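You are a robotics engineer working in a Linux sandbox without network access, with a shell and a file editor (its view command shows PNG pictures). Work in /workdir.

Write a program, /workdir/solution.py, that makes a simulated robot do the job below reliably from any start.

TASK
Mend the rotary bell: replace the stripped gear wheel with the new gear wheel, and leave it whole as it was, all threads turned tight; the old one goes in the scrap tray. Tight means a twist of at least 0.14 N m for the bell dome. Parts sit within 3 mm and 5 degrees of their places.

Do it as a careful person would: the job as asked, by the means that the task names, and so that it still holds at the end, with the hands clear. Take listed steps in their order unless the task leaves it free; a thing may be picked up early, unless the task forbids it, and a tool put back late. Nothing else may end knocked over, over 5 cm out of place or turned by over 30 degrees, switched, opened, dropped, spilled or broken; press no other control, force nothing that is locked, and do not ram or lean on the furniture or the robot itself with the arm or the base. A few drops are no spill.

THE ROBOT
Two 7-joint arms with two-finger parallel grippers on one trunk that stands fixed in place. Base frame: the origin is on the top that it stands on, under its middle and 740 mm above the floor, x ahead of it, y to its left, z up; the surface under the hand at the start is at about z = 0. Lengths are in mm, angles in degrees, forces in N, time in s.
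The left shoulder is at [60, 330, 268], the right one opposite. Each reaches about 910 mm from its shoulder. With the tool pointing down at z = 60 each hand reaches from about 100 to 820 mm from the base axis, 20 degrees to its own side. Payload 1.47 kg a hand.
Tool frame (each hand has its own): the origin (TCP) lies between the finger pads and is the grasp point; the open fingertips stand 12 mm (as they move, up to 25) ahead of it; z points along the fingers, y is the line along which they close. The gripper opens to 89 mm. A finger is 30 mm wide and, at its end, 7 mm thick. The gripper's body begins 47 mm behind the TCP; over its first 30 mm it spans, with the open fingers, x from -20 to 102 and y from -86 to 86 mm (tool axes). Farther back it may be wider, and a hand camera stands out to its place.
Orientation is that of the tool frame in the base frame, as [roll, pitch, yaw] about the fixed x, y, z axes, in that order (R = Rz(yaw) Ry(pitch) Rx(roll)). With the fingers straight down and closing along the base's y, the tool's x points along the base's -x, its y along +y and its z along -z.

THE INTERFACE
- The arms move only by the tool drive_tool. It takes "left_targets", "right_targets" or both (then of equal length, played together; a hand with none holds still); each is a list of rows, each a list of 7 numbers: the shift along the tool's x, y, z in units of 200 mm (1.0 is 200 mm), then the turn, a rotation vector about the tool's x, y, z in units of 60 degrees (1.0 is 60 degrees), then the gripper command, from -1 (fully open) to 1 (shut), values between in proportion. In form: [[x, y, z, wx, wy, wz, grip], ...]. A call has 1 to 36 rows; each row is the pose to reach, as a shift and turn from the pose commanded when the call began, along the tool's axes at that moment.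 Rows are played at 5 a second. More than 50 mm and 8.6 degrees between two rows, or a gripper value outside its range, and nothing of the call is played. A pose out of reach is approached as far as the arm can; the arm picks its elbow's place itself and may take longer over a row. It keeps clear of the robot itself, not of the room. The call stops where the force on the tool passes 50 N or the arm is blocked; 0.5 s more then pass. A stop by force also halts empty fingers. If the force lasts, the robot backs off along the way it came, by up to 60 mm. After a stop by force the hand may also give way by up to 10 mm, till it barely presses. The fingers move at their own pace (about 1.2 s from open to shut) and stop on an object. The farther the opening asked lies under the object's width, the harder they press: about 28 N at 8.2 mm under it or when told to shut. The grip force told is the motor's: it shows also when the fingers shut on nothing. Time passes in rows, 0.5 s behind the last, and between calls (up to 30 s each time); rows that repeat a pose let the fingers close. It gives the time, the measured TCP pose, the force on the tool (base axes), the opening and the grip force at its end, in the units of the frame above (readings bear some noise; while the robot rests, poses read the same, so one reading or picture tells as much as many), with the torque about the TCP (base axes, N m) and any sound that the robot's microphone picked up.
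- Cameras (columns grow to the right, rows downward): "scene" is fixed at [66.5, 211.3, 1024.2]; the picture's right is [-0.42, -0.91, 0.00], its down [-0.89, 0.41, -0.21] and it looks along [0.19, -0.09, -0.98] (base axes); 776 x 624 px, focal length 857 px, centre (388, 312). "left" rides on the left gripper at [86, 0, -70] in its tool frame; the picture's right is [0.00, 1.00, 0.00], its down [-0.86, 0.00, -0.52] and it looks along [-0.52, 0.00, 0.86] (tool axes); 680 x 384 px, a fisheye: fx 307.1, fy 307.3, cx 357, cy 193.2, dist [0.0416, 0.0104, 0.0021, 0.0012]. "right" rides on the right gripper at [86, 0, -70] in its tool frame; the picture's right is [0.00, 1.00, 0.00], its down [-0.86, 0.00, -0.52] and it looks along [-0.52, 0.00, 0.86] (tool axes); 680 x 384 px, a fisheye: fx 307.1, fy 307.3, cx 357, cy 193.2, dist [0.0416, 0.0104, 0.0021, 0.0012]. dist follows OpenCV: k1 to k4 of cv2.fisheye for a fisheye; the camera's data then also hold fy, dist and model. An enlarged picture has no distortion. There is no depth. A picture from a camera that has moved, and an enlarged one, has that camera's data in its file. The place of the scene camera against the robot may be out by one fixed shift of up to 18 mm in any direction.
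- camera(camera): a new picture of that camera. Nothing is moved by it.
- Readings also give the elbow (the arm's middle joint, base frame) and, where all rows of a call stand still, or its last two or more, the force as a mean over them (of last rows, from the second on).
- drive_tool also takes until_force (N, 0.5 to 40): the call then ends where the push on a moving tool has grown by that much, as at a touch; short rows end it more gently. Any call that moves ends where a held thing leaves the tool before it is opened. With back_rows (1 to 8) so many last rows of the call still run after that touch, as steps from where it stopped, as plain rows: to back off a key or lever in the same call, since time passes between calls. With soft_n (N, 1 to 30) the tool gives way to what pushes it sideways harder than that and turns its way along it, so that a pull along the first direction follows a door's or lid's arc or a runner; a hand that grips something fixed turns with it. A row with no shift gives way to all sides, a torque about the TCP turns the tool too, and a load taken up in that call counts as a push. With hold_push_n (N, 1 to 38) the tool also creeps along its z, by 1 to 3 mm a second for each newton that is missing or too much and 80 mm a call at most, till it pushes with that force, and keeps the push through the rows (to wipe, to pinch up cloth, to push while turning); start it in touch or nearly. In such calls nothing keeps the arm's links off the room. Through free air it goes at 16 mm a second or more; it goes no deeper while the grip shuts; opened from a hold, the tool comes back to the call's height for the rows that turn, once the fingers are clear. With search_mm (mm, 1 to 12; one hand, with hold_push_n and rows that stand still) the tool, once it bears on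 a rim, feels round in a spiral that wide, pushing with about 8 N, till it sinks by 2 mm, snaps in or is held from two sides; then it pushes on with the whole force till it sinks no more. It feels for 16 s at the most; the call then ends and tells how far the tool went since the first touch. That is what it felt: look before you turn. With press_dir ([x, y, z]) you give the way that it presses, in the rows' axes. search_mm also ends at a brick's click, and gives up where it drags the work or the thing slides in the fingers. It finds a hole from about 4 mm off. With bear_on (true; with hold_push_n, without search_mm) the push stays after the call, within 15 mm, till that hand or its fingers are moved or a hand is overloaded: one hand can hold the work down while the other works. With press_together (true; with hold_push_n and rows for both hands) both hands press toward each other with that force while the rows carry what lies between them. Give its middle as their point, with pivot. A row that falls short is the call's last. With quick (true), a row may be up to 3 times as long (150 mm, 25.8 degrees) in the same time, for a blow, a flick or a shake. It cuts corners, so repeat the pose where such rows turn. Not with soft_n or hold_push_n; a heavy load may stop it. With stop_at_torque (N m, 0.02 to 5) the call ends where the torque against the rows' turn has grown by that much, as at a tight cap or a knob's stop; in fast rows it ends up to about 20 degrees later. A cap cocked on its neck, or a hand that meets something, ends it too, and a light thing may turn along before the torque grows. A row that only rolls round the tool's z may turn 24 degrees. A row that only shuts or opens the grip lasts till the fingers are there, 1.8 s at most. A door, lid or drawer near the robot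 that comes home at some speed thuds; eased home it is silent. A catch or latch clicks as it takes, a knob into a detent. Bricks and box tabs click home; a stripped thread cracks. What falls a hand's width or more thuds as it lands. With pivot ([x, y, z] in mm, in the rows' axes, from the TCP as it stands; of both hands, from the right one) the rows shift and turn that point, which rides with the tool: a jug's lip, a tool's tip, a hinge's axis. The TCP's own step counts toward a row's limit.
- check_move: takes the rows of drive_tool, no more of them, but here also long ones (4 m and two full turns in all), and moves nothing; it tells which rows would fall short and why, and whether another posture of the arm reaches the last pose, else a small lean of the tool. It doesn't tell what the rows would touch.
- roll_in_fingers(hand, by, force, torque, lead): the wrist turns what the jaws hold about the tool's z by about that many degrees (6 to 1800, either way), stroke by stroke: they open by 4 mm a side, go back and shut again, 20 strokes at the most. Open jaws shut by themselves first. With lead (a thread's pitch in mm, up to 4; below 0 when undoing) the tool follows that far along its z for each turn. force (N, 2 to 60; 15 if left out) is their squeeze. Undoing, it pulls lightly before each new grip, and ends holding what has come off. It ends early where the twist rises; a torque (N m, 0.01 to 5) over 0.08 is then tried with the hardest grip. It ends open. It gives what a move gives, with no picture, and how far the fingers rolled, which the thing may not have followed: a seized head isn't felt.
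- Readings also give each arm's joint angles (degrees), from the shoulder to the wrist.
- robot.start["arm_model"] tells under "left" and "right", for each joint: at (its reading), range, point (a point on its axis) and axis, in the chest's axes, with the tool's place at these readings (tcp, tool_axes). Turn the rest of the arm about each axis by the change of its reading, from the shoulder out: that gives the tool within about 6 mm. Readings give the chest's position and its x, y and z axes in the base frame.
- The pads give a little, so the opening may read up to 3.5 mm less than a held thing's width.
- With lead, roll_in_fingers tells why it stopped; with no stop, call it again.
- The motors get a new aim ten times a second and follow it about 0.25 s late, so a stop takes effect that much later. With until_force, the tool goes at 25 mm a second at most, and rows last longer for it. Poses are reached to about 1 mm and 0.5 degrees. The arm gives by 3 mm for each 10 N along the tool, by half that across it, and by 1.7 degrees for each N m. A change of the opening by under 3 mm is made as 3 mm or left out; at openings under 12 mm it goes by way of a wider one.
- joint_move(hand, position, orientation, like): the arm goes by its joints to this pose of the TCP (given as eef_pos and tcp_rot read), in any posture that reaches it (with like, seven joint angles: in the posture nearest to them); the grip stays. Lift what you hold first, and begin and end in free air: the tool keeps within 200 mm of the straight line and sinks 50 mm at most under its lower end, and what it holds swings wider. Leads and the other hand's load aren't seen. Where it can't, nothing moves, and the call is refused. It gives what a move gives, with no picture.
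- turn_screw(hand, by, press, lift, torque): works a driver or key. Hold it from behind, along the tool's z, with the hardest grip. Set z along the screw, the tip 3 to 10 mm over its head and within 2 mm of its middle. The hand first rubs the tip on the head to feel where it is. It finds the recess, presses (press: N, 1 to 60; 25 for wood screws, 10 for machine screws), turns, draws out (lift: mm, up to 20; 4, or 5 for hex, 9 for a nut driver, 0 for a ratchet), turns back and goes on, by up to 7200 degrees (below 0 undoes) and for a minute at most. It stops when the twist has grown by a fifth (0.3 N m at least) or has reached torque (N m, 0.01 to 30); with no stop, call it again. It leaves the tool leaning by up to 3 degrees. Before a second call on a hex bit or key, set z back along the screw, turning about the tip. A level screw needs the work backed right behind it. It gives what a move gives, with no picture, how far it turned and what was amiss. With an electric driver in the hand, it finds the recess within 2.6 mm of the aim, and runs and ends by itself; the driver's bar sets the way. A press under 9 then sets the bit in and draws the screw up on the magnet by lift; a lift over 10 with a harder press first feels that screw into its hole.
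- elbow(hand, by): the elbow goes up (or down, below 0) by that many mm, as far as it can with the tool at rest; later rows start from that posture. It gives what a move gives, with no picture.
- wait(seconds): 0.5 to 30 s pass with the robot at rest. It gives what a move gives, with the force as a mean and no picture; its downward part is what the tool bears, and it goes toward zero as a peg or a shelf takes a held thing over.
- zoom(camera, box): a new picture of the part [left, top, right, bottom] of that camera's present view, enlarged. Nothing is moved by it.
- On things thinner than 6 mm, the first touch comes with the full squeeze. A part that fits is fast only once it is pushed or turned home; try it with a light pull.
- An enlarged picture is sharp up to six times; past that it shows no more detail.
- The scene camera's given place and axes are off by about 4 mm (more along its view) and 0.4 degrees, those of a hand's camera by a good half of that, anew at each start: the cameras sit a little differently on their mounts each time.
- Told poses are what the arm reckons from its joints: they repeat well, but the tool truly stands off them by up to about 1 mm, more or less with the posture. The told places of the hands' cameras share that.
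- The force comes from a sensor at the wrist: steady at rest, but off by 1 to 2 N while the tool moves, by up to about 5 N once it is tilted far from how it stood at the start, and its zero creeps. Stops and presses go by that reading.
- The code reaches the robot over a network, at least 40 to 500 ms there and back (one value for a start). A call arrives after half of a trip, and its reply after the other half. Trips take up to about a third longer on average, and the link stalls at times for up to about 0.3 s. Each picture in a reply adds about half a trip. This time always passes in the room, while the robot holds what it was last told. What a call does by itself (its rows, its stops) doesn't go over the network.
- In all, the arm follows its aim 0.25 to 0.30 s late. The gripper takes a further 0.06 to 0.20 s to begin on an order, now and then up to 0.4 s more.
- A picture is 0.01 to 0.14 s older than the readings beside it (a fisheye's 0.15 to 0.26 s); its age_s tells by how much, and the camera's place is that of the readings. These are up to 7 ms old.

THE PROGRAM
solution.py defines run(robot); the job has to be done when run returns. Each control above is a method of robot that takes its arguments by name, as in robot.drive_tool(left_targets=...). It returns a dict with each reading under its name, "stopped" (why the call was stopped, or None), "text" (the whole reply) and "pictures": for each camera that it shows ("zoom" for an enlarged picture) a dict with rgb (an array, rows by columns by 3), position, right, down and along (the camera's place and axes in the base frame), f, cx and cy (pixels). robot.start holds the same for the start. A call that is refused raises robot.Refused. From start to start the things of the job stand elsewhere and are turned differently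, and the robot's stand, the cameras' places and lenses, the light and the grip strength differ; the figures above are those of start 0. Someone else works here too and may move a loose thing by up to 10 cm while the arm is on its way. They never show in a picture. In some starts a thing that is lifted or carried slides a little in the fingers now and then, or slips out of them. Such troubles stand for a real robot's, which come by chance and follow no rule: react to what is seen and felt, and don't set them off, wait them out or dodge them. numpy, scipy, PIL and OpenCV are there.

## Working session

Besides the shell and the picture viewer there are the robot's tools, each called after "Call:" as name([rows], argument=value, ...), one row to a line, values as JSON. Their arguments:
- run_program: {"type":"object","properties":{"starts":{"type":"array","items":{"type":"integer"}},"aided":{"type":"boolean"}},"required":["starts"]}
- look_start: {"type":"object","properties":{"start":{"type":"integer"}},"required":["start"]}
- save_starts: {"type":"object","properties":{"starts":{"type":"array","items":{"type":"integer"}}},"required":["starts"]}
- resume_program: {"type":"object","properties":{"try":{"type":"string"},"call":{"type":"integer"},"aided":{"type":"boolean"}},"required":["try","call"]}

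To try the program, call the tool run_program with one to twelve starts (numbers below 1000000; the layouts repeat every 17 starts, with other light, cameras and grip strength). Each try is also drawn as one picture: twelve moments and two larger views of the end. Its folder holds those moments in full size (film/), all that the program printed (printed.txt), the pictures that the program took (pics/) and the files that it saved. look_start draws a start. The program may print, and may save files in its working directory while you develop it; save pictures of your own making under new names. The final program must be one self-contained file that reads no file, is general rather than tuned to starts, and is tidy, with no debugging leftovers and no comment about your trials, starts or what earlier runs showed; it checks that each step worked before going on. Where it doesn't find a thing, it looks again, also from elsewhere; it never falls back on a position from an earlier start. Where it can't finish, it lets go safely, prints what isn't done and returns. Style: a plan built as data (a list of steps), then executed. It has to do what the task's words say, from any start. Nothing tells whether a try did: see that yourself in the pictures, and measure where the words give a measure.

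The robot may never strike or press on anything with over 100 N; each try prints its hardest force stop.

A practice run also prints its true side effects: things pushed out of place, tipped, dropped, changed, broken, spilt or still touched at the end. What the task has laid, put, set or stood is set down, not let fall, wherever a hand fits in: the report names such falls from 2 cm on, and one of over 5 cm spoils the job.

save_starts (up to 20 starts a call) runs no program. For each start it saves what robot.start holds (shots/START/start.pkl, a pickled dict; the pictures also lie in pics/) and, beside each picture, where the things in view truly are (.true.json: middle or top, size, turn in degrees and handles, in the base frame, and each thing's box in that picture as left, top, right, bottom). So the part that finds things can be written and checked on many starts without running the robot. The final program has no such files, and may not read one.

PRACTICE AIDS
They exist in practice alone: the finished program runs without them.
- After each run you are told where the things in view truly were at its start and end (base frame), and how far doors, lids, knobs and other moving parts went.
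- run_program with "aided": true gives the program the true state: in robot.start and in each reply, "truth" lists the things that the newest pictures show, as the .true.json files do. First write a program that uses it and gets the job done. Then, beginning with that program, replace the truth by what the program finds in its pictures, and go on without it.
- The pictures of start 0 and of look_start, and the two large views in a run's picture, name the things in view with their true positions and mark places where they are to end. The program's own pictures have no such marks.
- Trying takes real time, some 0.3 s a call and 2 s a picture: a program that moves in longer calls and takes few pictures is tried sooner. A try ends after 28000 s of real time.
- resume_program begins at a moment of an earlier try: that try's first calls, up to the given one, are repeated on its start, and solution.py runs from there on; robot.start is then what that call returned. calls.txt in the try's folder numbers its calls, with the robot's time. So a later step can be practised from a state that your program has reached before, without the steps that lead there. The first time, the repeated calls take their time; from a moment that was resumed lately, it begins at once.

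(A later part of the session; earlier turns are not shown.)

```bash
cd /workdir; ls runs/020_start1 | head -80; cut -c1-260 runs/020_start1/log.txt | sed -n 1,200p
```

```text
calls.txt
film
film.png
fit_008_001.jpg
fit_009_002.jpg
fit_010_003.jpg
fit_011_004.jpg
fit_014_005.jpg
fit_015_006.jpg
fit_031_007.jpg
fit_045_008.jpg
fit_051_009.jpg
fit_065_010.jpg
fit_066_011.jpg
fit_071_012.jpg
fit_081_013.jpg
fit_084_014.jpg
fit_085_015.jpg
fit_101_016.jpg
fit_106_017.jpg
fit_114_018.jpg
fit_117_019.jpg
fit_118_020.jpg
fit_127_021.jpg
fit_131_022.jpg
fit_132_023.jpg
fit_137_024.jpg
fit_150_025.jpg
fit_156_026.jpg
fit_163_027.jpg
fit_165_028.jpg
fit_175_029.jpg
fit_176_030.jpg
fit_192_031.jpg
fit_196_032.jpg
fit_198_033.jpg
fit_205_034.jpg
fit_206_035.jpg
fit_215_036.jpg
fit_219_037.jpg
fit_221_038.jpg
fit_228_039.jpg
fit_229_040.jpg
fit_246_041.jpg
fit_265_042.jpg
fit_270_043.jpg
fit_272_044.jpg
fit_283_045.jpg
fit_284_046.jpg
fit_301_047.jpg
fit_316_048.jpg
log.txt
pics
printed.txt
solution.py
[0 t=0] ===== take the right hand out of the way
[1 t=1.1] clear_idle_arm>move>drive 0  pos [329.3, 325.4, 385.3] rot [-179.9, 0.1, -179.9] F [0.0, 0.0, 0.0] Tz 0.0 op 88.8 0.1 ["right joints allow a turn about the tool's z of: [300.0, -40.0]"]
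[1 t=1.1]       TRUTH new gear wheel [408.0, 33.0, 6.0] -35.0 0
[1 t=1.1]       TRUTH bell dome [318.0, 170.0, 74.0] -90.0 0
[1 t=1.1]       TRUTH bell parts board [388.0, 340.0, 10.0] -90.0 0
[1 t=1.1]       TRUTH scrap tray [207.0, 149.0, 13.0] 43.0 0
[2 t=5.1] clear_idle_arm>move>drive 0  pos [329.4, 325.3, 385.3] rot [-179.9, 0.1, -179.9] F [0.0, 0.0, 0.0] Tz 0.0 op 88.8 0.1 ["right joints allow a turn about the tool's z of: [360.0, -50.0]"]
[2 t=5.1]    STATE cal [0. 0. 0.] [0. 0. 0.] bell None board None tray None
[2 t=5.1] ===== find the things
[3 t=6.2] survey>move>drive 2  pos [329.3, 325.4, 385.3] rot [-179.9, 0.1, -179.9] F [0.0, 0.0, -0.1] Tz 0.0 op 88.8 0.0 ["left joints allow a turn about the tool's z of: [90.0, -360.0]"]
[4 t=7.6] survey>move>drive 3  pos [319.3, 329.7, 319.8] rot [-179.9, 0.1, -179.9] F [-0.2, 0.1, -0.1] Tz 0.01 op 88.8 0.1 ["left joints allow a turn about the tool's z of: [90.0, -360.0]"]
[5 t=9.3] survey>stations>travel>swing 5  pos [320.0, 329.5, 319.6] rot [-179.9, 0.0, -89.9] F [-0.2, 0.2, -0.4] Tz 0.0 op 88.8 0.1 ["left joints allow a turn about the tool's z of: [180.0, -360.0]"]
[6 t=10.7] stations>travel>move>drive 3  pos [290.2, 330.3, 319.9] rot [-179.8, -0.2, -90.1] F [-0.2, 0.0, 0.1] Tz 0.01 op 88.8 0.0 ["left joints allow a turn about the tool's z of: [190.0, -360.0]"]
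[7 t=10.7] survey>stations>wide_view camera
[8 t=10.7] survey>spot>sight>close_view zoom
[8 t=10.7]    FIT sight dome_outline [490.94 347.2   60.07] yaw 0.0 tilt 0.0 score 0.22
[9 t=10.7] survey>spot>sight>close_view zoom
[9 t=10.7]    FIT sight dome_outline [491.07 438.77  59.92] yaw 0.0 tilt 0.0 score 0.20
[10 t=10.7] survey>spot>sight>close_view zoom
[10 t=10.7]    FIT sight dome_outline [495.58 254.28  59.97] yaw 0.0 tilt 0.0 score 0.16
[11 t=10.7] survey>spot>sight>close_view zoom
[11 t=10.7]    FIT sight gear_outline [324.17 223.89   0.03] yaw -3.7 tilt 0.0 score 0.12
[12 t=16.5] stations>travel>move>drive 8  pos [289.6, 129.8, 319.7] rot [-179.9, 0.1, -90.1] F [0.0, -0.1, -0.1] Tz 0.0 op 88.8 0.1 ["left joints allow a turn about the tool's z of: [210.0, -270.0]"]
[13 t=16.5] survey>stations>wide_view camera
[14 t=16.5] survey>spot>sight>close_view zoom
[14 t=16.5]    FIT sight dome_outline [318.33 169.11  60.27] yaw 0.0 tilt 0.0 score 0.71
[15 t=16.5] survey>spot>sight>close_view zoom
[15 t=16.5]    FIT sight gear_outline [408.99  32.81   0.55] yaw -7.2 tilt 0.0 score 0.85
[16 t=20.8] stations>travel>move>drive 7  pos [290.3, -70.1, 319.4] rot [180.0, 0.1, -90.1] F [0.0, -0.2, -0.2] Tz 0.0 op 88.8 0.0 ["left joints allow a turn about the tool's z of: [140.0, -200.0]"]
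[17 t=20.8] survey>stations>wide_view camera
[17 t=20.8]    STATE cal [0. 0. 0.] [0. 0. 0.] bell [318.33 169.11   0.  ] yaw 0.0 tilt 0.0 board [388. 340.   0.] yaw -90.0 tilt 0.0 tray [208. 146.   0.] yaw 45.0 tilt 0.0
[17 t=20.8] ===== measure the bell
[18 t=24.0] measure_dome>travel>move>drive 10  pos [317.2, 168.8, 149.9] rot [179.9, 0.0, -90.1] F [-0.1, -0.2, 0.1] Tz 0.0 op 88.8 0.1 ["left joints allow a turn about the tool's z of: [170.0, -280.0]"]
[19 t=24.0] measure_dome>close_view zoom
[20 t=26.2] measure_dome>travel>swing 5  pos [317.5, 168.9, 150.0] rot [179.8, 0.1, 0.4] F [-0.2, 0.1, 0.0] Tz 0.0 op 88.8 0.1 ["left joints allow a turn about the tool's z of: [260.0, -190.0]"]
[21 t=27.5] measure_dome>travel>move>drive 3  pos [318.3, 169.9, 150.1] rot [179.8, 0.1, 0.0] F [-0.1, 0.0, 0.0] Tz 0.0 op 88.8 0.1 ["left joints allow a turn about the tool's z of: [260.0, -190.0]"]
[22 t=27.5] measure_dome>close_view zoom
[23 t=29.7] measure_dome>travel>swing 5  pos [318.5, 169.7, 150.4] rot [-179.8, 0.1, 90.3] F [0.1, 0.3, 0.1] Tz 0.0 op 88.8 0.1 ["left joints allow a turn about the tool's z of: [350.0, -100.0]"]
[24 t=31.1] measure_dome>travel>move>drive 3  pos [318.4, 169.5, 150.3] rot [179.8, -0.2, 89.5] F [-0.1, -0.1, -0.2] Tz -0.01 op 88.8 0.0 ["left joints allow a turn about the tool's z of: [350.0, -100.0]"]
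[25 t=31.1] measure_dome>close_view zoom
[25 t=31.1]    STATE cal [ 0.08 -0.59 -0.02] [0.02 0.01 0.01] bell [318.25 169.53   0.  ] yaw 0.0 tilt 0.0 board [388. 340.   0.] yaw -90.0 tilt 0.0 tray [208. 146.   0.] yaw 45.0 tilt 0.0
[25 t=31.1] ===== unscrew the dome and set it aside
[26 t=34.8] pick_up>grip 1  pos [318.5, 169.5, 150.3] rot [179.8, -0.2, 89.5] F [-0.1, 0.0, -0.2] Tz 0.0 op 74.9 0.1 ["left joints allow a turn about the tool's z of: [350.0, -100.0]"]
[27 t=37.4] pick_up>travel>swing 9  pos [318.3, 168.8, 149.3] rot [-179.9, 0.1, -80.5] F [-0.3, -0.2, -0.4] Tz 0.0 op 74.9 0.1 ["left joints allow a turn about the tool's z of: [180.0, -270.0]"]
[28 t=38.3] pick_up>travel>swing 1  pos [318.7, 168.9, 149.5] rot [-179.8, 0.2, -89.9] F [-0.1, -0.1, 0.0] Tz 0.0 op 74.9 0.1 ["left joints allow a turn about the tool's z of: [170.0, -280.0]"]
[29 t=39.6] pick_up>travel>move>drive 3  pos [318.1, 169.7, 142.0] rot [-179.9, 0.2, -89.7] F [-0.1, 0.0, -0.1] Tz 0.01 op 74.9 0.1 ["left joints allow a turn about the tool's z of: [170.0, -280.0]"]
[30 t=41.0] pick_up>move>drive 3  pos [318.2, 169.9, 142.9] rot [179.8, -0.2, -90.3] F [-0.1, 0.0, -0.2] Tz 0.0 op 74.9 0.0 ["left joints allow a turn about the tool's z of: [170.0, -280.0]"]
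[31 t=41.0] pick_up>sight>close_view zoom
[31 t=41.0]    FIT sight dome_outline [317.93 169.42  60.04] yaw 0.0 tilt 0.0 score 0.63
[32 t=44.6] pick_up>move>drive 8 {'until_force': 5} pos [317.9, 169.6, 90.7] rot [179.7, -0.1, -89.8] F [-0.3, 0.0, -0.2] Tz 0.01 op 74.9 0.0 ["left joints allow a turn about the tool's z of: [160.0, -240.0]"]
[33 t=46.2] pick_up>move>drive 4 {'until_force': 4} pos [317.8, 169.1, 84.2] rot [-179.9, 0.2, -89.8] F [-0.2, 0.0, 0.0] Tz 0.0 op 74.9 0.2 ["left joints allow a turn about the tool's z of: [160.0, -240.0]"]
[34 t=47.3] pick_up>centre_on>drive 2  pos [317.7, 169.1, 85.4] rot [-179.8, 0.2, -90.3] F [0.0, -0.1, -0.3] Tz 0.0 op 74.9 0.2 ["left joints allow a turn about the tool's z of: [160.0, -240.0]"]
[35 t=48.5] pick_up>centre_on>drive 2  pos [318.0, 169.3, 84.1] rot [179.8, -0.1, -89.8] F [-0.2, 0.2, 0.0] Tz 0.0 op 74.9 0.1 ["left joints allow a turn about the tool's z of: [160.0, -240.0]"]
[36 t=49.6] pick_up>centre_on>drive 2  pos [317.9, 169.3, 84.2] rot [179.8, -0.1, -89.8] F [-0.1, 0.2, 0.1] Tz 0.0 op 74.9 0.0 ["left joints allow a turn about the tool's z of: [160.0, -240.0]"]
[37 t=116.7] pick_up>unscrew_dome>roll 0 {'hand': 'left', 'by': -1800, 'force': 30, 'lead': -0.8} pos [318.1, 169.8, 87.5] rot [179.8, 0.3, 129.6] F [-0.1, 0.1, 0.0] Tz 0.0 op 72.0 0.1 ['fingers rolled: -940.0', 'strokes: 6']
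[37 t=116.7]       TRUTH bell dome [318.0, 170.0, 76.0] 129.0 0
[38 t=134.8] pick_up>unscrew_dome>roll 0 {'hand': 'left', 'by': -1800, 'force': 30, 'lead': -0.8} pos [318.6, 169.6, 92.6] rot [-180.0, 0.4, 169.6] F [-0.1, 0.3, -0.6] Tz 0.0 op 58.1 27.2 ['fingers rolled: -220.0', 'strokes: 2', 'stopped: it has come off its t
[38 t=134.8]       TRUTH bell dome [318.0, 170.0, 81.0] -11.0 0
[39 t=135.8] pick_up>grip 1  pos [318.5, 169.7, 92.5] rot [-180.0, 0.4, 169.6] F [0.0, 0.3, -0.6] Tz -0.01 op 58.1 27.6 ["left joints allow a turn about the tool's z of: [360.0, -20.0]"]
[40 t=137.8] pick_up>move>drive 6  pos [318.7, 169.4, 106.4] rot [-180.0, 0.4, 169.5] F [-0.3, 0.2, -0.6] Tz -0.01 op 58.1 26.9 ["left joints allow a turn about the tool's z of: [360.0, -20.0]"]
[40 t=137.8]       TRUTH bell dome [318.0, 170.0, 95.0] -11.0 0
[41 t=139.1] find_seat>travel>move>drive 3  pos [318.5, 169.7, 142.1] rot [179.9, 0.4, 169.6] F [-0.2, 0.3, -0.4] Tz 0.0 op 58.1 26.6 ["left joints allow a turn about the tool's z of: [360.0, -20.0]"]
[41 t=139.1]       TRUTH bell dome [318.0, 170.0, 131.0] -10.0 0
[42 t=141.7] set_down>find_seat>travel>swing 9  pos [318.4, 169.4, 141.6] rot [-179.9, -0.3, -0.4] F [-0.1, 0.2, -0.5] Tz 0.0 op 58.1 27.2 ["left joints allow a turn about the tool's z of: [260.0, -190.0]"]
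[42 t=141.7]       TRUTH bell dome [319.0, 170.0, 130.0] 180.0 1
[43 t=143.4] set_down>find_seat>travel>swing 5  pos [318.8, 169.5, 141.3] rot [-179.7, -0.4, -90.0] F [-0.3, 0.2, -0.6] Tz 0.0 op 58.1 27.4 ["left joints allow a turn about the tool's z of: [170.0, -280.0]"]
[43 t=143.4]       TRUTH bell dome [319.0, 169.0, 130.0] 90.0 1
[44 t=145.4] find_seat>travel>move>drive 6  pos [285.6, 23.3, 141.3] rot [-179.7, 0.1, -90.1] F [-0.3, 0.2, -0.8] Tz 0.0 op 58.1 27.6 ["left joints allow a turn about the tool's z of: [140.0, -250.0]"]
[44 t=145.4]       TRUTH bell dome [286.0, 23.0, 130.0] 90.0 0
[45 t=145.4] set_down>find_seat>_sih2>sight_in_hand>close_view zoom
[45 t=145.4]       TRUTH bell striker [318.0, 170.0, 64.0] -90.0 0
[45 t=145.4]       TRUTH retaining collar [318.0, 170.0, 75.0] -90.0 0
[45 t=145.4]       TRUTH bell dome [286.0, 24.0, 130.0] 90.0 0
[45 t=145.4]       TRUTH stripped gear wheel [318.0, 156.0, 61.0] -90.0 0
[45 t=145.4]    FIT sight_in_hand dome_outline [285.54  23.33 115.55] yaw -0.2 tilt 1.1 score 0.56
[45 t=145.4]    GRASP bell dome [ 0.   0.  24.5] -> [ 0.57  0.26 25.46] lean [0. 0.]
[46 t=151.1] set_down>lower>move>drive 10 {'until_force': 6} pos [285.8, 25.5, 38.2] rot [179.8, -0.1, -90.1] F [-0.3, 0.2, -0.5] Tz 0.0 op 58.1 27.2 ["left joints allow a turn about the tool's z of: [140.0, -210.0]"]
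[46 t=151.1]       TRUTH bell dome [286.0, 25.0, 27.0] 90.0 0
[47 t=154.4] set_down>lower>drive 13 {'until_force': 3.5} pos [286.9, 24.6, 25.9] rot [179.9, -0.1, -90.1] F [-0.3, 0.3, 0.0] Tz 0.01 op 58.1 26.9 ["left joints allow a turn about the tool's z of: [180.0, -210.0]", 'stopped in row 13 (left hand): the force on 
[47 t=154.4]       TRUTH bell dome [287.0, 25.0, 14.0] 90.0 0
[48 t=155.7] set_down>grip 1  pos [286.9, 24.6, 25.9] rot [179.9, -0.1, -90.1] F [-0.2, 0.3, -0.2] Tz 0.0 op 75.1 0.1 ["left joints allow a turn about the tool's z of: [180.0, -210.0]"]
[49 t=157.5] set_down>move>drive 5  pos [287.1, 25.0, 37.6] rot [179.9, -0.1, -90.1] F [-0.3, 0.3, -0.3] Tz -0.01 op 75.1 0.0 ["left joints allow a turn about the tool's z of: [140.0, -210.0]"]
[50 t=159.4] set_down>move>drive 6  pos [286.6, 23.9, 83.1] rot [179.9, -0.1, -90.1] F [-0.4, 0.1, -0.2] Tz -0.01 op 75.1 0.2 ["left joints allow a turn about the tool's z of: [130.0, -210.0]"]
[51 t=159.4] set_down>sight_on_seat>close_view zoom
[51 t=159.4]    FIT sight_on_seat dome_outline [286.42  24.04   0.24] yaw -0.1 tilt 0.2 score 0.61
[51 t=159.4]    STATE cal [ 0.08 -0.59 -0.02] [0.02 0.01 0.01] bell [318.25 169.53   0.  ] yaw 0.0 tilt 0.0 board [388. 340.   0.] yaw -90.0 tilt 0.0 tray [208. 146.   0.] yaw 45.0 tilt 0.0
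[51 t=159.4] ===== measure the opened bell
[52 t=161.4] measure_works>grip 1  pos [286.5, 24.0, 82.8] rot [179.9, -0.1, -90.1] F [-0.4, 0.1, -0.3] Tz 0.0 op 60.0 0.0 ["left joints allow a turn about the tool's z of: [130.0, -210.0]"]
[53 t=163.0] measure_works>travel>move>drive 4  pos [285.9, 24.0, 142.0] rot [179.9, -0.1, -90.1] F [-0.2, 0.3, -0.5] Tz -0.01 op 60.0 0.0 ["left joints allow a turn about the tool's z of: [140.0, -250.0]"]
[54 t=165.0] measure_works>travel>move>drive 6  pos [318.5, 169.7, 200.3] rot [180.0, 0.1, -90.1] F [-0.4, 0.0, -0.1] Tz -0.01 op 60.0 0.1 ["left joints allow a turn about the tool's z of: [180.0, -280.0]"]
[55 t=165.0] measure_works>close_view zoom
[56 t=167.2] measure_works>travel>swing 5  pos [318.5, 169.3, 199.8] rot [-179.9, 0.0, 0.0] F [0.0, 0.0, -0.2] Tz 0.0 op 60.0 0.1 ["left joints allow a turn about the tool's z of: [270.0, -190.0]"]
[57 t=168.8] measure_works>travel>move>drive 4  pos [317.9, 169.3, 135.8] rot [-179.9, 0.1, -0.1] F [-0.3, 0.3, -0.2] Tz 0.0 op 60.0 0.2 ["left joints allow a turn about the tool's z of: [260.0, -190.0]"]
[58 t=168.8] measure_works>close_view zoom
[59 t=171.0] measure_works>travel>swing 5  pos [318.3, 169.5, 135.2] rot [180.0, -0.1, 90.2] F [-0.2, 0.2, -0.1] Tz -0.02 op 60.0 0.2 ["left joints allow a turn about the tool's z of: [350.0, -100.0]"]
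[60 t=172.3] measure_works>travel>move>drive 3  pos [318.3, 169.3, 135.3] rot [-180.0, -0.1, 89.9] F [-0.3, 0.3, -0.2] Tz -0.01 op 60.0 0.1 ["left joints allow a turn about the tool's z of: [350.0, -100.0]"]
[61 t=172.3] measure_works>close_view zoom
[62 t=175.3] measure_works>travel>swing 9  pos [317.8, 169.5, 135.0] rot [-179.8, -0.2, -80.2] F [-0.7, 0.3, -0.1] Tz 0.0 op 60.0 0.2 ["left joints allow a turn about the tool's z of: [180.0, -270.0]"]
[63 t=176.2] measure_works>travel>swing 1  pos [318.1, 169.1, 135.2] rot [-179.8, 0.0, -90.1] F [-0.3, 0.3, -0.1] Tz 0.0 op 60.0 0.1 ["left joints allow a turn about the tool's z of: [170.0, -280.0]"]
[64 t=177.6] measure_works>travel>move>drive 3  pos [318.2, 169.0, 135.3] rot [-179.8, 0.0, -90.0] F [-0.4, 0.3, 0.0] Tz -0.01 op 60.0 0.0 ["left joints allow a turn about the tool's z of: [170.0, -280.0]"]
[65 t=177.6] measure_works>close_view zoom
[65 t=177.6]    FIT measure_works base_and_collar_outline [317.96 169.85   0.  ] yaw -89.5 tilt 0.0 score 0.74
[66 t=177.6] measure_works>sight>close_view zoom
[66 t=177.6]    FIT sight striker_outline [318.08 169.43  55.08] yaw -89.9 tilt 0.0 score 0.83
[66 t=177.6]    STATE cal [-0.62 -1.71 -0.31] [-0.22  0.22  0.27] bell [318.1  169.31   0.  ] yaw -89.7 tilt 0.0 board [388. 340.   0.] yaw -90.0 tilt 0.0 tray [208. 146.   0.] yaw 45.0 tilt 0.0
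[66 t=177.6] ===== put the collar on its peg
[67 t=180.8] pick_up>grip 1  pos [318.3, 169.4, 135.1] rot [179.8, -0.3, -90.0] F [-0.3, 0.1, -0.2] Tz 0.0 op 25.9 0.0 ["left joints allow a turn about the tool's z of: [170.0, -280.0]"]
[68 t=182.0] pick_up>travel>move>drive 2  pos [317.9, 169.6, 141.5] rot [179.8, -0.3, -90.0] F [-0.3, 0.2, -0.4] Tz 0.0 op 25.9 0.0 ["left joints allow a turn about the tool's z of: [170.0, -280.0]"]
[69 t=183.3] pick_up>travel>move>drive 3  pos [318.0, 169.4, 142.6] rot [179.9, 0.4, -89.5] F [-0.3, 0.0, -0.3] Tz -0.01 op 25.9 0.1 ["left joints allow a turn about the tool's z of: [170.0, -280.0]"]
[70 t=184.7] pick_up>move>drive 3  pos [317.9, 169.4, 134.2] rot [-179.8, 0.0, -89.5] F [-0.3, 0.1, -0.4] Tz 0.0 op 25.9 0.0 ["left joints allow a turn about the tool's z of: [170.0, -280.0]"]
[71 t=184.7] pick_up>sight>close_view zoom
[71 t=184.7]    FIT sight collar_outline [318.17 169.5   70.92] yaw -89.7 tilt 0.0 score 0.80
[72 t=187.5] pick_up>move>drive 5 {'until_force': 5} pos [318.5, 169.5, 103.9] rot [-180.0, 0.1, -90.0] F [-0.3, 0.2, -0.1] Tz -0.01 op 25.9 0.1 ["left joints allow a turn about the tool's z of: [160.0, -280.0]"]
[73 t=189.0] pick_up>move>drive 4 {'until_force': 4} pos [319.0, 169.4, 97.1] rot [179.7, -0.2, -89.4] F [0.0, 0.2, -0.2] Tz 0.0 op 25.9 0.0 ["left joints allow a turn about the tool's z of: [160.0, -280.0]"]
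[74 t=190.2] pick_up>centre_on>drive 2  pos [318.1, 170.0, 97.3] rot [-179.9, 0.1, -90.0] F [-0.2, 0.2, -0.3] Tz 0.0 op 25.9 0.0 ["left joints allow a turn about the tool's z of: [160.0, -280.0]"]
[75 t=191.3] pick_up>centre_on>drive 2  pos [317.5, 169.2, 98.2] rot [-179.9, 0.1, -89.5] F [-0.2, 0.2, -0.1] Tz 0.01 op 25.9 0.0 ["left joints allow a turn about the tool's z of: [160.0, -280.0]"]
[76 t=192.5] pick_up>centre_on>drive 2  pos [318.0, 170.0, 97.1] rot [-179.9, 0.1, -89.4] F [-0.2, 0.2, 0.0] Tz 0.0 op 25.9 0.0 ["left joints allow a turn about the tool's z of: [160.0, -280.0]"]
[77 t=193.8] pick_up>grip 1  pos [318.3, 169.2, 97.1] rot [-180.0, 0.1, -90.0] F [-2.3, 0.2, 0.0] Tz 0.0 op 12.0 24.6 ["left joints allow a turn about the tool's z of: [160.0, -280.0]"]
[77 t=193.8]       TRUTH retaining collar [318.0, 170.0, 75.0] -89.0 0
[78 t=196.4] pick_up>move>drive 9  pos [318.7, 169.2, 119.4] rot [-179.9, 0.1, -90.0] F [-0.1, 0.0, -0.2] Tz -0.01 op 12.0 25.1 ["left joints allow a turn about the tool's z of: [160.0, -280.0]", 'heard: pop']
[78 t=196.4]       TRUTH retaining collar [318.0, 170.0, 98.0] -89.0 0
[79 t=197.8] find_board>travel>move>drive 3  pos [318.2, 169.8, 142.0] rot [-179.9, 0.1, -89.9] F [-0.1, 0.1, -0.2] Tz 0.01 op 12.0 24.0 ["left joints allow a turn about the tool's z of: [170.0, -280.0]"]
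[79 t=197.8]       TRUTH retaining collar [318.0, 171.0, 120.0] -89.0 0
[80 t=199.9] find_board>travel>move>drive 7  pos [387.7, 355.3, 141.4] rot [179.7, -0.1, -89.5] F [-0.1, 0.0, -0.4] Tz 0.0 op 12.0 24.4 ["left joints allow a turn about the tool's z of: [130.0, -320.0]"]
[80 t=199.9]       TRUTH retaining collar [387.0, 356.0, 120.0] -88.0 1
[81 t=199.9] set_down>find_seat>find_board>sight_board>close_view zoom
[81 t=199.9]    FIT sight_board board_outline [388.14 339.54  -0.6 ] yaw 90.1 tilt 0.0 score 0.76
[82 t=201.8] set_down>find_seat>move>drive 2  pos [387.6, 330.0, 140.9] rot [180.0, -0.3, -89.6] F [-0.1, 0.2, -0.2] Tz 0.01 op 12.0 24.2 ["left joints allow a turn about the tool's z of: [130.0, -310.0]"]
[82 t=201.8]       TRUTH retaining collar [387.0, 330.0, 119.0] -88.0 1
[83 t=203.6] set_down>find_seat>move>drive 5  pos [388.5, 329.7, 76.8] rot [-179.9, 0.0, -89.5] F [-0.1, 0.1, -0.3] Tz 0.0 op 12.0 24.7 ["left joints allow a turn about the tool's z of: [90.0, -270.0]"]
[83 t=203.6]       TRUTH retaining collar [388.0, 330.0, 55.0] -88.0 0
[84 t=203.6] set_down>find_seat>sight_board>close_view zoom
[84 t=203.6]    FIT sight_board board_outline [388.38 339.44  -0.64] yaw 90.1 tilt 0.0 score 0.69
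[85 t=203.6] set_down>find_seat>_sih2>sight_in_hand>close_view zoom
[85 t=203.6]    FIT sight_in_hand collar_outline [388.36 330.49  50.24] yaw -89.6 tilt 0.1 score 0.85
[85 t=203.6]    GRASP retaining collar [ 0.   0.  26.8] -> [-0.82 -0.15 26.57] lean [-0. -0.]
[86 t=206.8] set_down>lower>move>drive 4 {'until_force': 6} pos [388.0, 329.4, 50.9] rot [-179.9, 0.0, -89.6] F [-0.2, 0.2, -0.1] Tz 0.01 op 12.0 24.5 ["left joints allow a turn about the tool's z of: [90.0, -260.0]"]
[86 t=206.8]       TRUTH retaining collar [387.0, 330.0, 29.0] -88.0 0
[87 t=208.2] set_down>lower>move>drive 3  pos [388.1, 329.1, 47.2] rot [-179.9, 0.0, -89.5] F [0.0, 0.1, -0.4] Tz -0.01 op 12.0 25.0 ["left joints allow a turn about the tool's z of: [90.0, -260.0]"]
[87 t=208.2]       TRUTH retaining collar [387.0, 330.0, 26.0] -88.0 0
[88 t=209.3] set_down>lower>move>drive 2  pos [388.5, 328.6, 44.5] rot [-179.9, 0.0, -89.6] F [-0.2, 0.2, -0.3] Tz 0.0 op 12.0 24.7 ["left joints allow a turn about the tool's z of: [90.0, -260.0]"]
[88 t=209.3]       TRUTH retaining collar [388.0, 329.0, 23.0] -88.0 0
[89 t=210.5] set_down>lower>move>drive 2  pos [388.4, 328.3, 43.6] rot [-179.9, 0.0, -89.6] F [-0.1, 0.3, -0.1] Tz 0.0 op 12.0 24.9 ["left joints allow a turn about the tool's z of: [90.0, -260.0]"]
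[89 t=210.5]       TRUTH retaining collar [388.0, 329.0, 22.0] -88.0 0
[90 t=211.6] set_down>lower>centre_on>drive 2  pos [387.7, 329.5, 42.7] rot [-179.9, 0.0, -89.5] F [-0.2, 0.1, -0.4] Tz 0.0 op 12.0 24.6 ["left joints allow a turn about the tool's z of: [90.0, -260.0]"]
[90 t=211.6]       TRUTH retaining collar [387.0, 330.0, 21.0] -88.0 0
[91 t=212.8] set_down>lower>centre_on>drive 2  pos [388.4, 328.4, 43.4] rot [179.8, 0.0, -89.8] F [-0.1, 0.1, -0.3] Tz 0.0 op 12.0 24.5 ["left joints allow a turn about the tool's z of: [90.0, -260.0]"]
[91 t=212.8]       TRUTH retaining collar [388.0, 329.0, 22.0] -88.0 0
[92 t=213.9] set_down>lower>centre_on>drive 2  pos [388.0, 328.7, 42.5] rot [179.7, 0.0, -89.8] F [-0.1, 0.0, -0.4] Tz 0.01 op 12.0 24.7 ["left joints allow a turn about the tool's z of: [90.0, -260.0]"]
[92 t=213.9]       TRUTH retaining collar [387.0, 329.0, 21.0] -88.0 0
[93 t=215.6] set_down>lower>drive 9 {'until_force': 3.5} pos [388.6, 328.7, 39.3] rot [179.8, 0.1, -89.8] F [-0.2, 0.2, -0.2] Tz 0.0 op 12.0 24.4 ["left joints allow a turn about the tool's z of: [90.0, -260.0]", 'stopped in row 5 (left hand): the force on the
[93 t=215.6]       TRUTH retaining collar [388.0, 329.0, 18.0] -88.0 0
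[94 t=217.2] set_down>lower>press>drive 4  pos [388.1, 329.4, 38.4] rot [179.8, 0.0, -89.8] F [-0.2, -0.1, -0.2] Tz 0.01 op 12.0 24.8 ["left joints allow a turn about the tool's z of: [80.0, -260.0]"]
[94 t=217.2]       TRUTH retaining collar [387.0, 330.0, 17.0] -88.0 0
[95 t=218.7] set_down>lower>press>drive 4  pos [388.0, 329.4, 36.4] rot [179.8, 0.0, -89.8] F [-0.2, 0.0, -0.2] Tz 0.01 op 12.0 24.4 ["left joints allow a turn about the tool's z of: [80.0, -260.0]"]
[95 t=218.7]       TRUTH retaining collar [387.0, 330.0, 15.0] -88.0 0
[96 t=219.9] set_down>lower>press>drive 2  pos [388.1, 329.4, 36.5] rot [179.8, 0.0, -89.8] F [-0.2, -0.1, -0.2] Tz 0.01 op 12.0 25.0 ["left joints allow a turn about the tool's z of: [80.0, -260.0]"]
[97 t=221.2] set_down>lower>drive 4 {'until_force': 3.5} pos [388.3, 329.4, 35.7] rot [179.8, 0.0, -89.8] F [0.0, 0.1, -0.2] Tz 0.01 op 12.0 24.5 ["left joints allow a turn about the tool's z of: [80.0, -260.0]", 'stopped in row 3 (left hand): the force on the
[97 t=221.2]       TRUTH retaining collar [387.0, 330.0, 14.0] -88.0 0
[98 t=222.6] set_down>grip 1  pos [388.3, 329.4, 35.6] rot [179.8, 0.0, -89.3] F [-0.3, 0.0, -0.2] Tz 0.01 op 25.9 0.0 ["left joints allow a turn about the tool's z of: [80.0, -260.0]"]
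[98 t=222.6]       TRUTH retaining collar [388.0, 330.0, 14.0] -88.0 0
[99 t=224.1] set_down>move>drive 4  pos [388.6, 330.1, 47.6] rot [179.8, 0.0, -89.3] F [-0.2, 0.2, -0.2] Tz 0.0 op 25.9 0.0 ["left joints allow a turn about the tool's z of: [90.0, -260.0]"]
[100 t=225.7] set_down>move>drive 4  pos [388.3, 329.9, 72.3] rot [-179.6, 0.0, -89.8] F [0.0, 0.2, -0.5] Tz 0.0 op 25.9 0.0 ["left joints allow a turn about the tool's z of: [90.0, -270.0]"]
[101 t=225.7] set_down>sight_on_seat>close_view zoom
[101 t=225.7]    FIT sight_on_seat collar_outline [388.04 329.4    9.68] yaw -89.6 tilt 1.7 score 0.87
[101 t=225.7]    STATE cal [-0.62 -1.71 -0.31] [-0.22  0.22  0.27] bell [318.1  169.31   0.  ] yaw -89.7 tilt 0.0 board [388.38 339.44  -0.64] yaw 90.1 tilt 0.0 tray [208. 146.   0.] yaw 45.0 tilt 0.0
[101 t=225.7] ===== put the striker on its peg
[102 t=227.8] pick_up>grip 1  pos [388.2, 329.9, 72.2] rot [-179.6, 0.0, -89.8] F [-0.1, 0.2, -0.6] Tz 0.0 op 29.3 0.1 ["left joints allow a turn about the tool's z of: [90.0, -270.0]"]
[103 t=229.6] pick_up>travel>move>drive 5  pos [388.3, 329.6, 141.9] rot [-179.6, 0.0, -89.8] F [-0.1, 0.2, -0.2] Tz 0.0 op 29.3 0.1 ["left joints allow a turn about the tool's z of: [130.0, -310.0]"]
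[104 t=231.7] pick_up>travel>move>drive 7  pos [317.9, 169.0, 142.2] rot [179.9, -0.2, -89.8] F [-0.2, 0.1, -0.2] Tz 0.0 op 29.3 0.1 ["left joints allow a turn about the tool's z of: [170.0, -280.0]"]
[105 t=233.1] pick_up>move>drive 3  pos [317.8, 169.6, 127.9] rot [179.9, -0.2, -89.8] F [-0.2, 0.3, -0.1] Tz 0.01 op 29.3 0.1 ["left joints allow a turn about the tool's z of: [160.0, -280.0]"]
[106 t=233.1] pick_up>sight>close_view zoom
[106 t=233.1]    FIT sight striker_outline [317.93 169.29  55.25] yaw -89.9 tilt 0.0 score 0.87
[107 t=236.0] pick_up>move>drive 5 {'until_force': 5} pos [318.0, 169.6, 98.1] rot [-179.9, 0.2, -89.8] F [-0.2, 0.2, -0.3] Tz 0.0 op 29.3 0.1 ["left joints allow a turn about the tool's z of: [160.0, -280.0]"]
[108 t=237.6] pick_up>move>drive 4 {'until_force': 4} pos [318.4, 169.3, 91.5] rot [-179.9, 0.2, -89.8] F [-0.2, 0.2, -0.3] Tz 0.01 op 29.3 0.1 ["left joints allow a turn about the tool's z of: [160.0, -280.0]"]
[109 t=238.7] pick_up>centre_on>drive 2  pos [318.2, 169.1, 91.7] rot [179.8, -0.2, -89.8] F [-0.2, 0.2, -0.3] Tz 0.0 op 29.3 0.1 ["left joints allow a turn about the tool's z of: [160.0, -280.0]"]
[110 t=240.3] pick_up>grip 1  pos [318.2, 169.1, 91.6] rot [179.8, -0.2, -90.0] F [-0.2, 0.1, -0.2] Tz 0.01 op 16.1 24.5 ["left joints allow a turn about the tool's z of: [160.0, -280.0]"]
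[111 t=243.8] pick_up>move>drive 14  pos [318.0, 169.4, 130.1] rot [179.8, -0.2, -90.0] F [-0.1, 0.1, -0.4] Tz 0.0 op 16.1 24.1 ["left joints allow a turn about the tool's z of: [160.0, -280.0]"]
[111 t=243.8]       TRUTH bell striker [318.0, 170.0, 103.0] -90.0 0
[112 t=245.0] find_board>travel>move>drive 2  pos [318.0, 169.0, 142.2] rot [179.8, -0.2, -90.0] F [-0.3, 0.2, -0.4] Tz 0.01 op 16.1 24.0 ["left joints allow a turn about the tool's z of: [170.0, -280.0]"]
[112 t=245.0]       TRUTH bell striker [317.0, 170.0, 115.0] -90.0 0
[113 t=247.1] find_board>travel>move>drive 7  pos [388.9, 355.0, 142.2] rot [-179.9, 0.3, -89.6] F [-0.1, 0.1, -0.4] Tz 0.01 op 16.1 24.4 ["left joints allow a turn about the tool's z of: [130.0, -320.0]"]
[113 t=247.1]       TRUTH bell striker [388.0, 356.0, 114.0] -89.0 1
[114 t=247.1] set_down>find_seat>find_board>sight_board>close_view zoom
[114 t=247.1]    FIT sight_board board_outline [388.1  339.09  -0.53] yaw 90.1 tilt 0.0 score 0.75
[115 t=249.1] set_down>find_seat>move>drive 2  pos [387.8, 383.5, 142.4] rot [180.0, -0.2, -89.8] F [-0.2, 0.2, -0.6] Tz 0.01 op 16.1 24.3 ["left joints allow a turn about the tool's z of: [120.0, -320.0]"]
[115 t=249.1]       TRUTH bell striker [387.0, 384.0, 115.0] -90.0 0
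[116 t=250.9] set_down>find_seat>move>drive 5  pos [388.1, 383.4, 90.9] rot [-180.0, 0.1, -89.8] F [-0.3, 0.3, -0.1] Tz 0.0 op 16.1 24.0 ["left joints allow a turn about the tool's z of: [120.0, -280.0]"]
[116 t=250.9]       TRUTH bell striker [387.0, 384.0, 63.0] -90.0 0
[117 t=250.9] set_down>find_seat>sight_board>close_view zoom
[117 t=250.9]    FIT sight_board board_outline [388.28 338.91  -0.47] yaw 90.1 tilt 0.0 score 0.77
[118 t=250.9] set_down>find_seat>_sih2>sight_in_hand>close_view zoom
[118 t=250.9]    FIT sight_in_hand striker_outline [387.8  385.16  53.42] yaw -89.5 tilt 1.0 score 0.86
[118 t=250.9]    GRASP striker [ 0.   0.  36.5] -> [-0.46 -0.09 36.25] lean [-0.  0.]
[119 t=254.1] set_down>lower>move>drive 4 {'until_force': 6} pos [388.0, 383.1, 66.1] rot [-180.0, 0.1, -89.8] F [-0.1, 0.3, -0.4] Tz 0.0 op 16.1 24.0 ["left joints allow a turn about the tool's z of: [80.0, -280.0]"]
[119 t=254.1]       TRUTH bell striker [387.0, 384.0, 39.0] -90.0 0
[120 t=255.5] set_down>lower>move>drive 3  pos [388.1, 383.2, 62.3] rot [-180.0, 0.1, -89.8] F [-0.2, 0.3, -0.3] Tz 0.0 op 16.1 24.2 ["left joints allow a turn about the tool's z of: [80.0, -270.0]"]
[120 t=255.5]       TRUTH bell striker [387.0, 384.0, 35.0] -90.0 0
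[121 t=256.6] set_down>lower>move>drive 2  pos [387.9, 383.2, 59.3] rot [-180.0, 0.1, -89.8] F [-0.4, 0.1, -0.4] Tz 0.01 op 16.1 24.3 ["left joints allow a turn about the tool's z of: [80.0, -270.0]"]
[121 t=256.6]       TRUTH bell striker [387.0, 384.0, 32.0] -90.0 0
```

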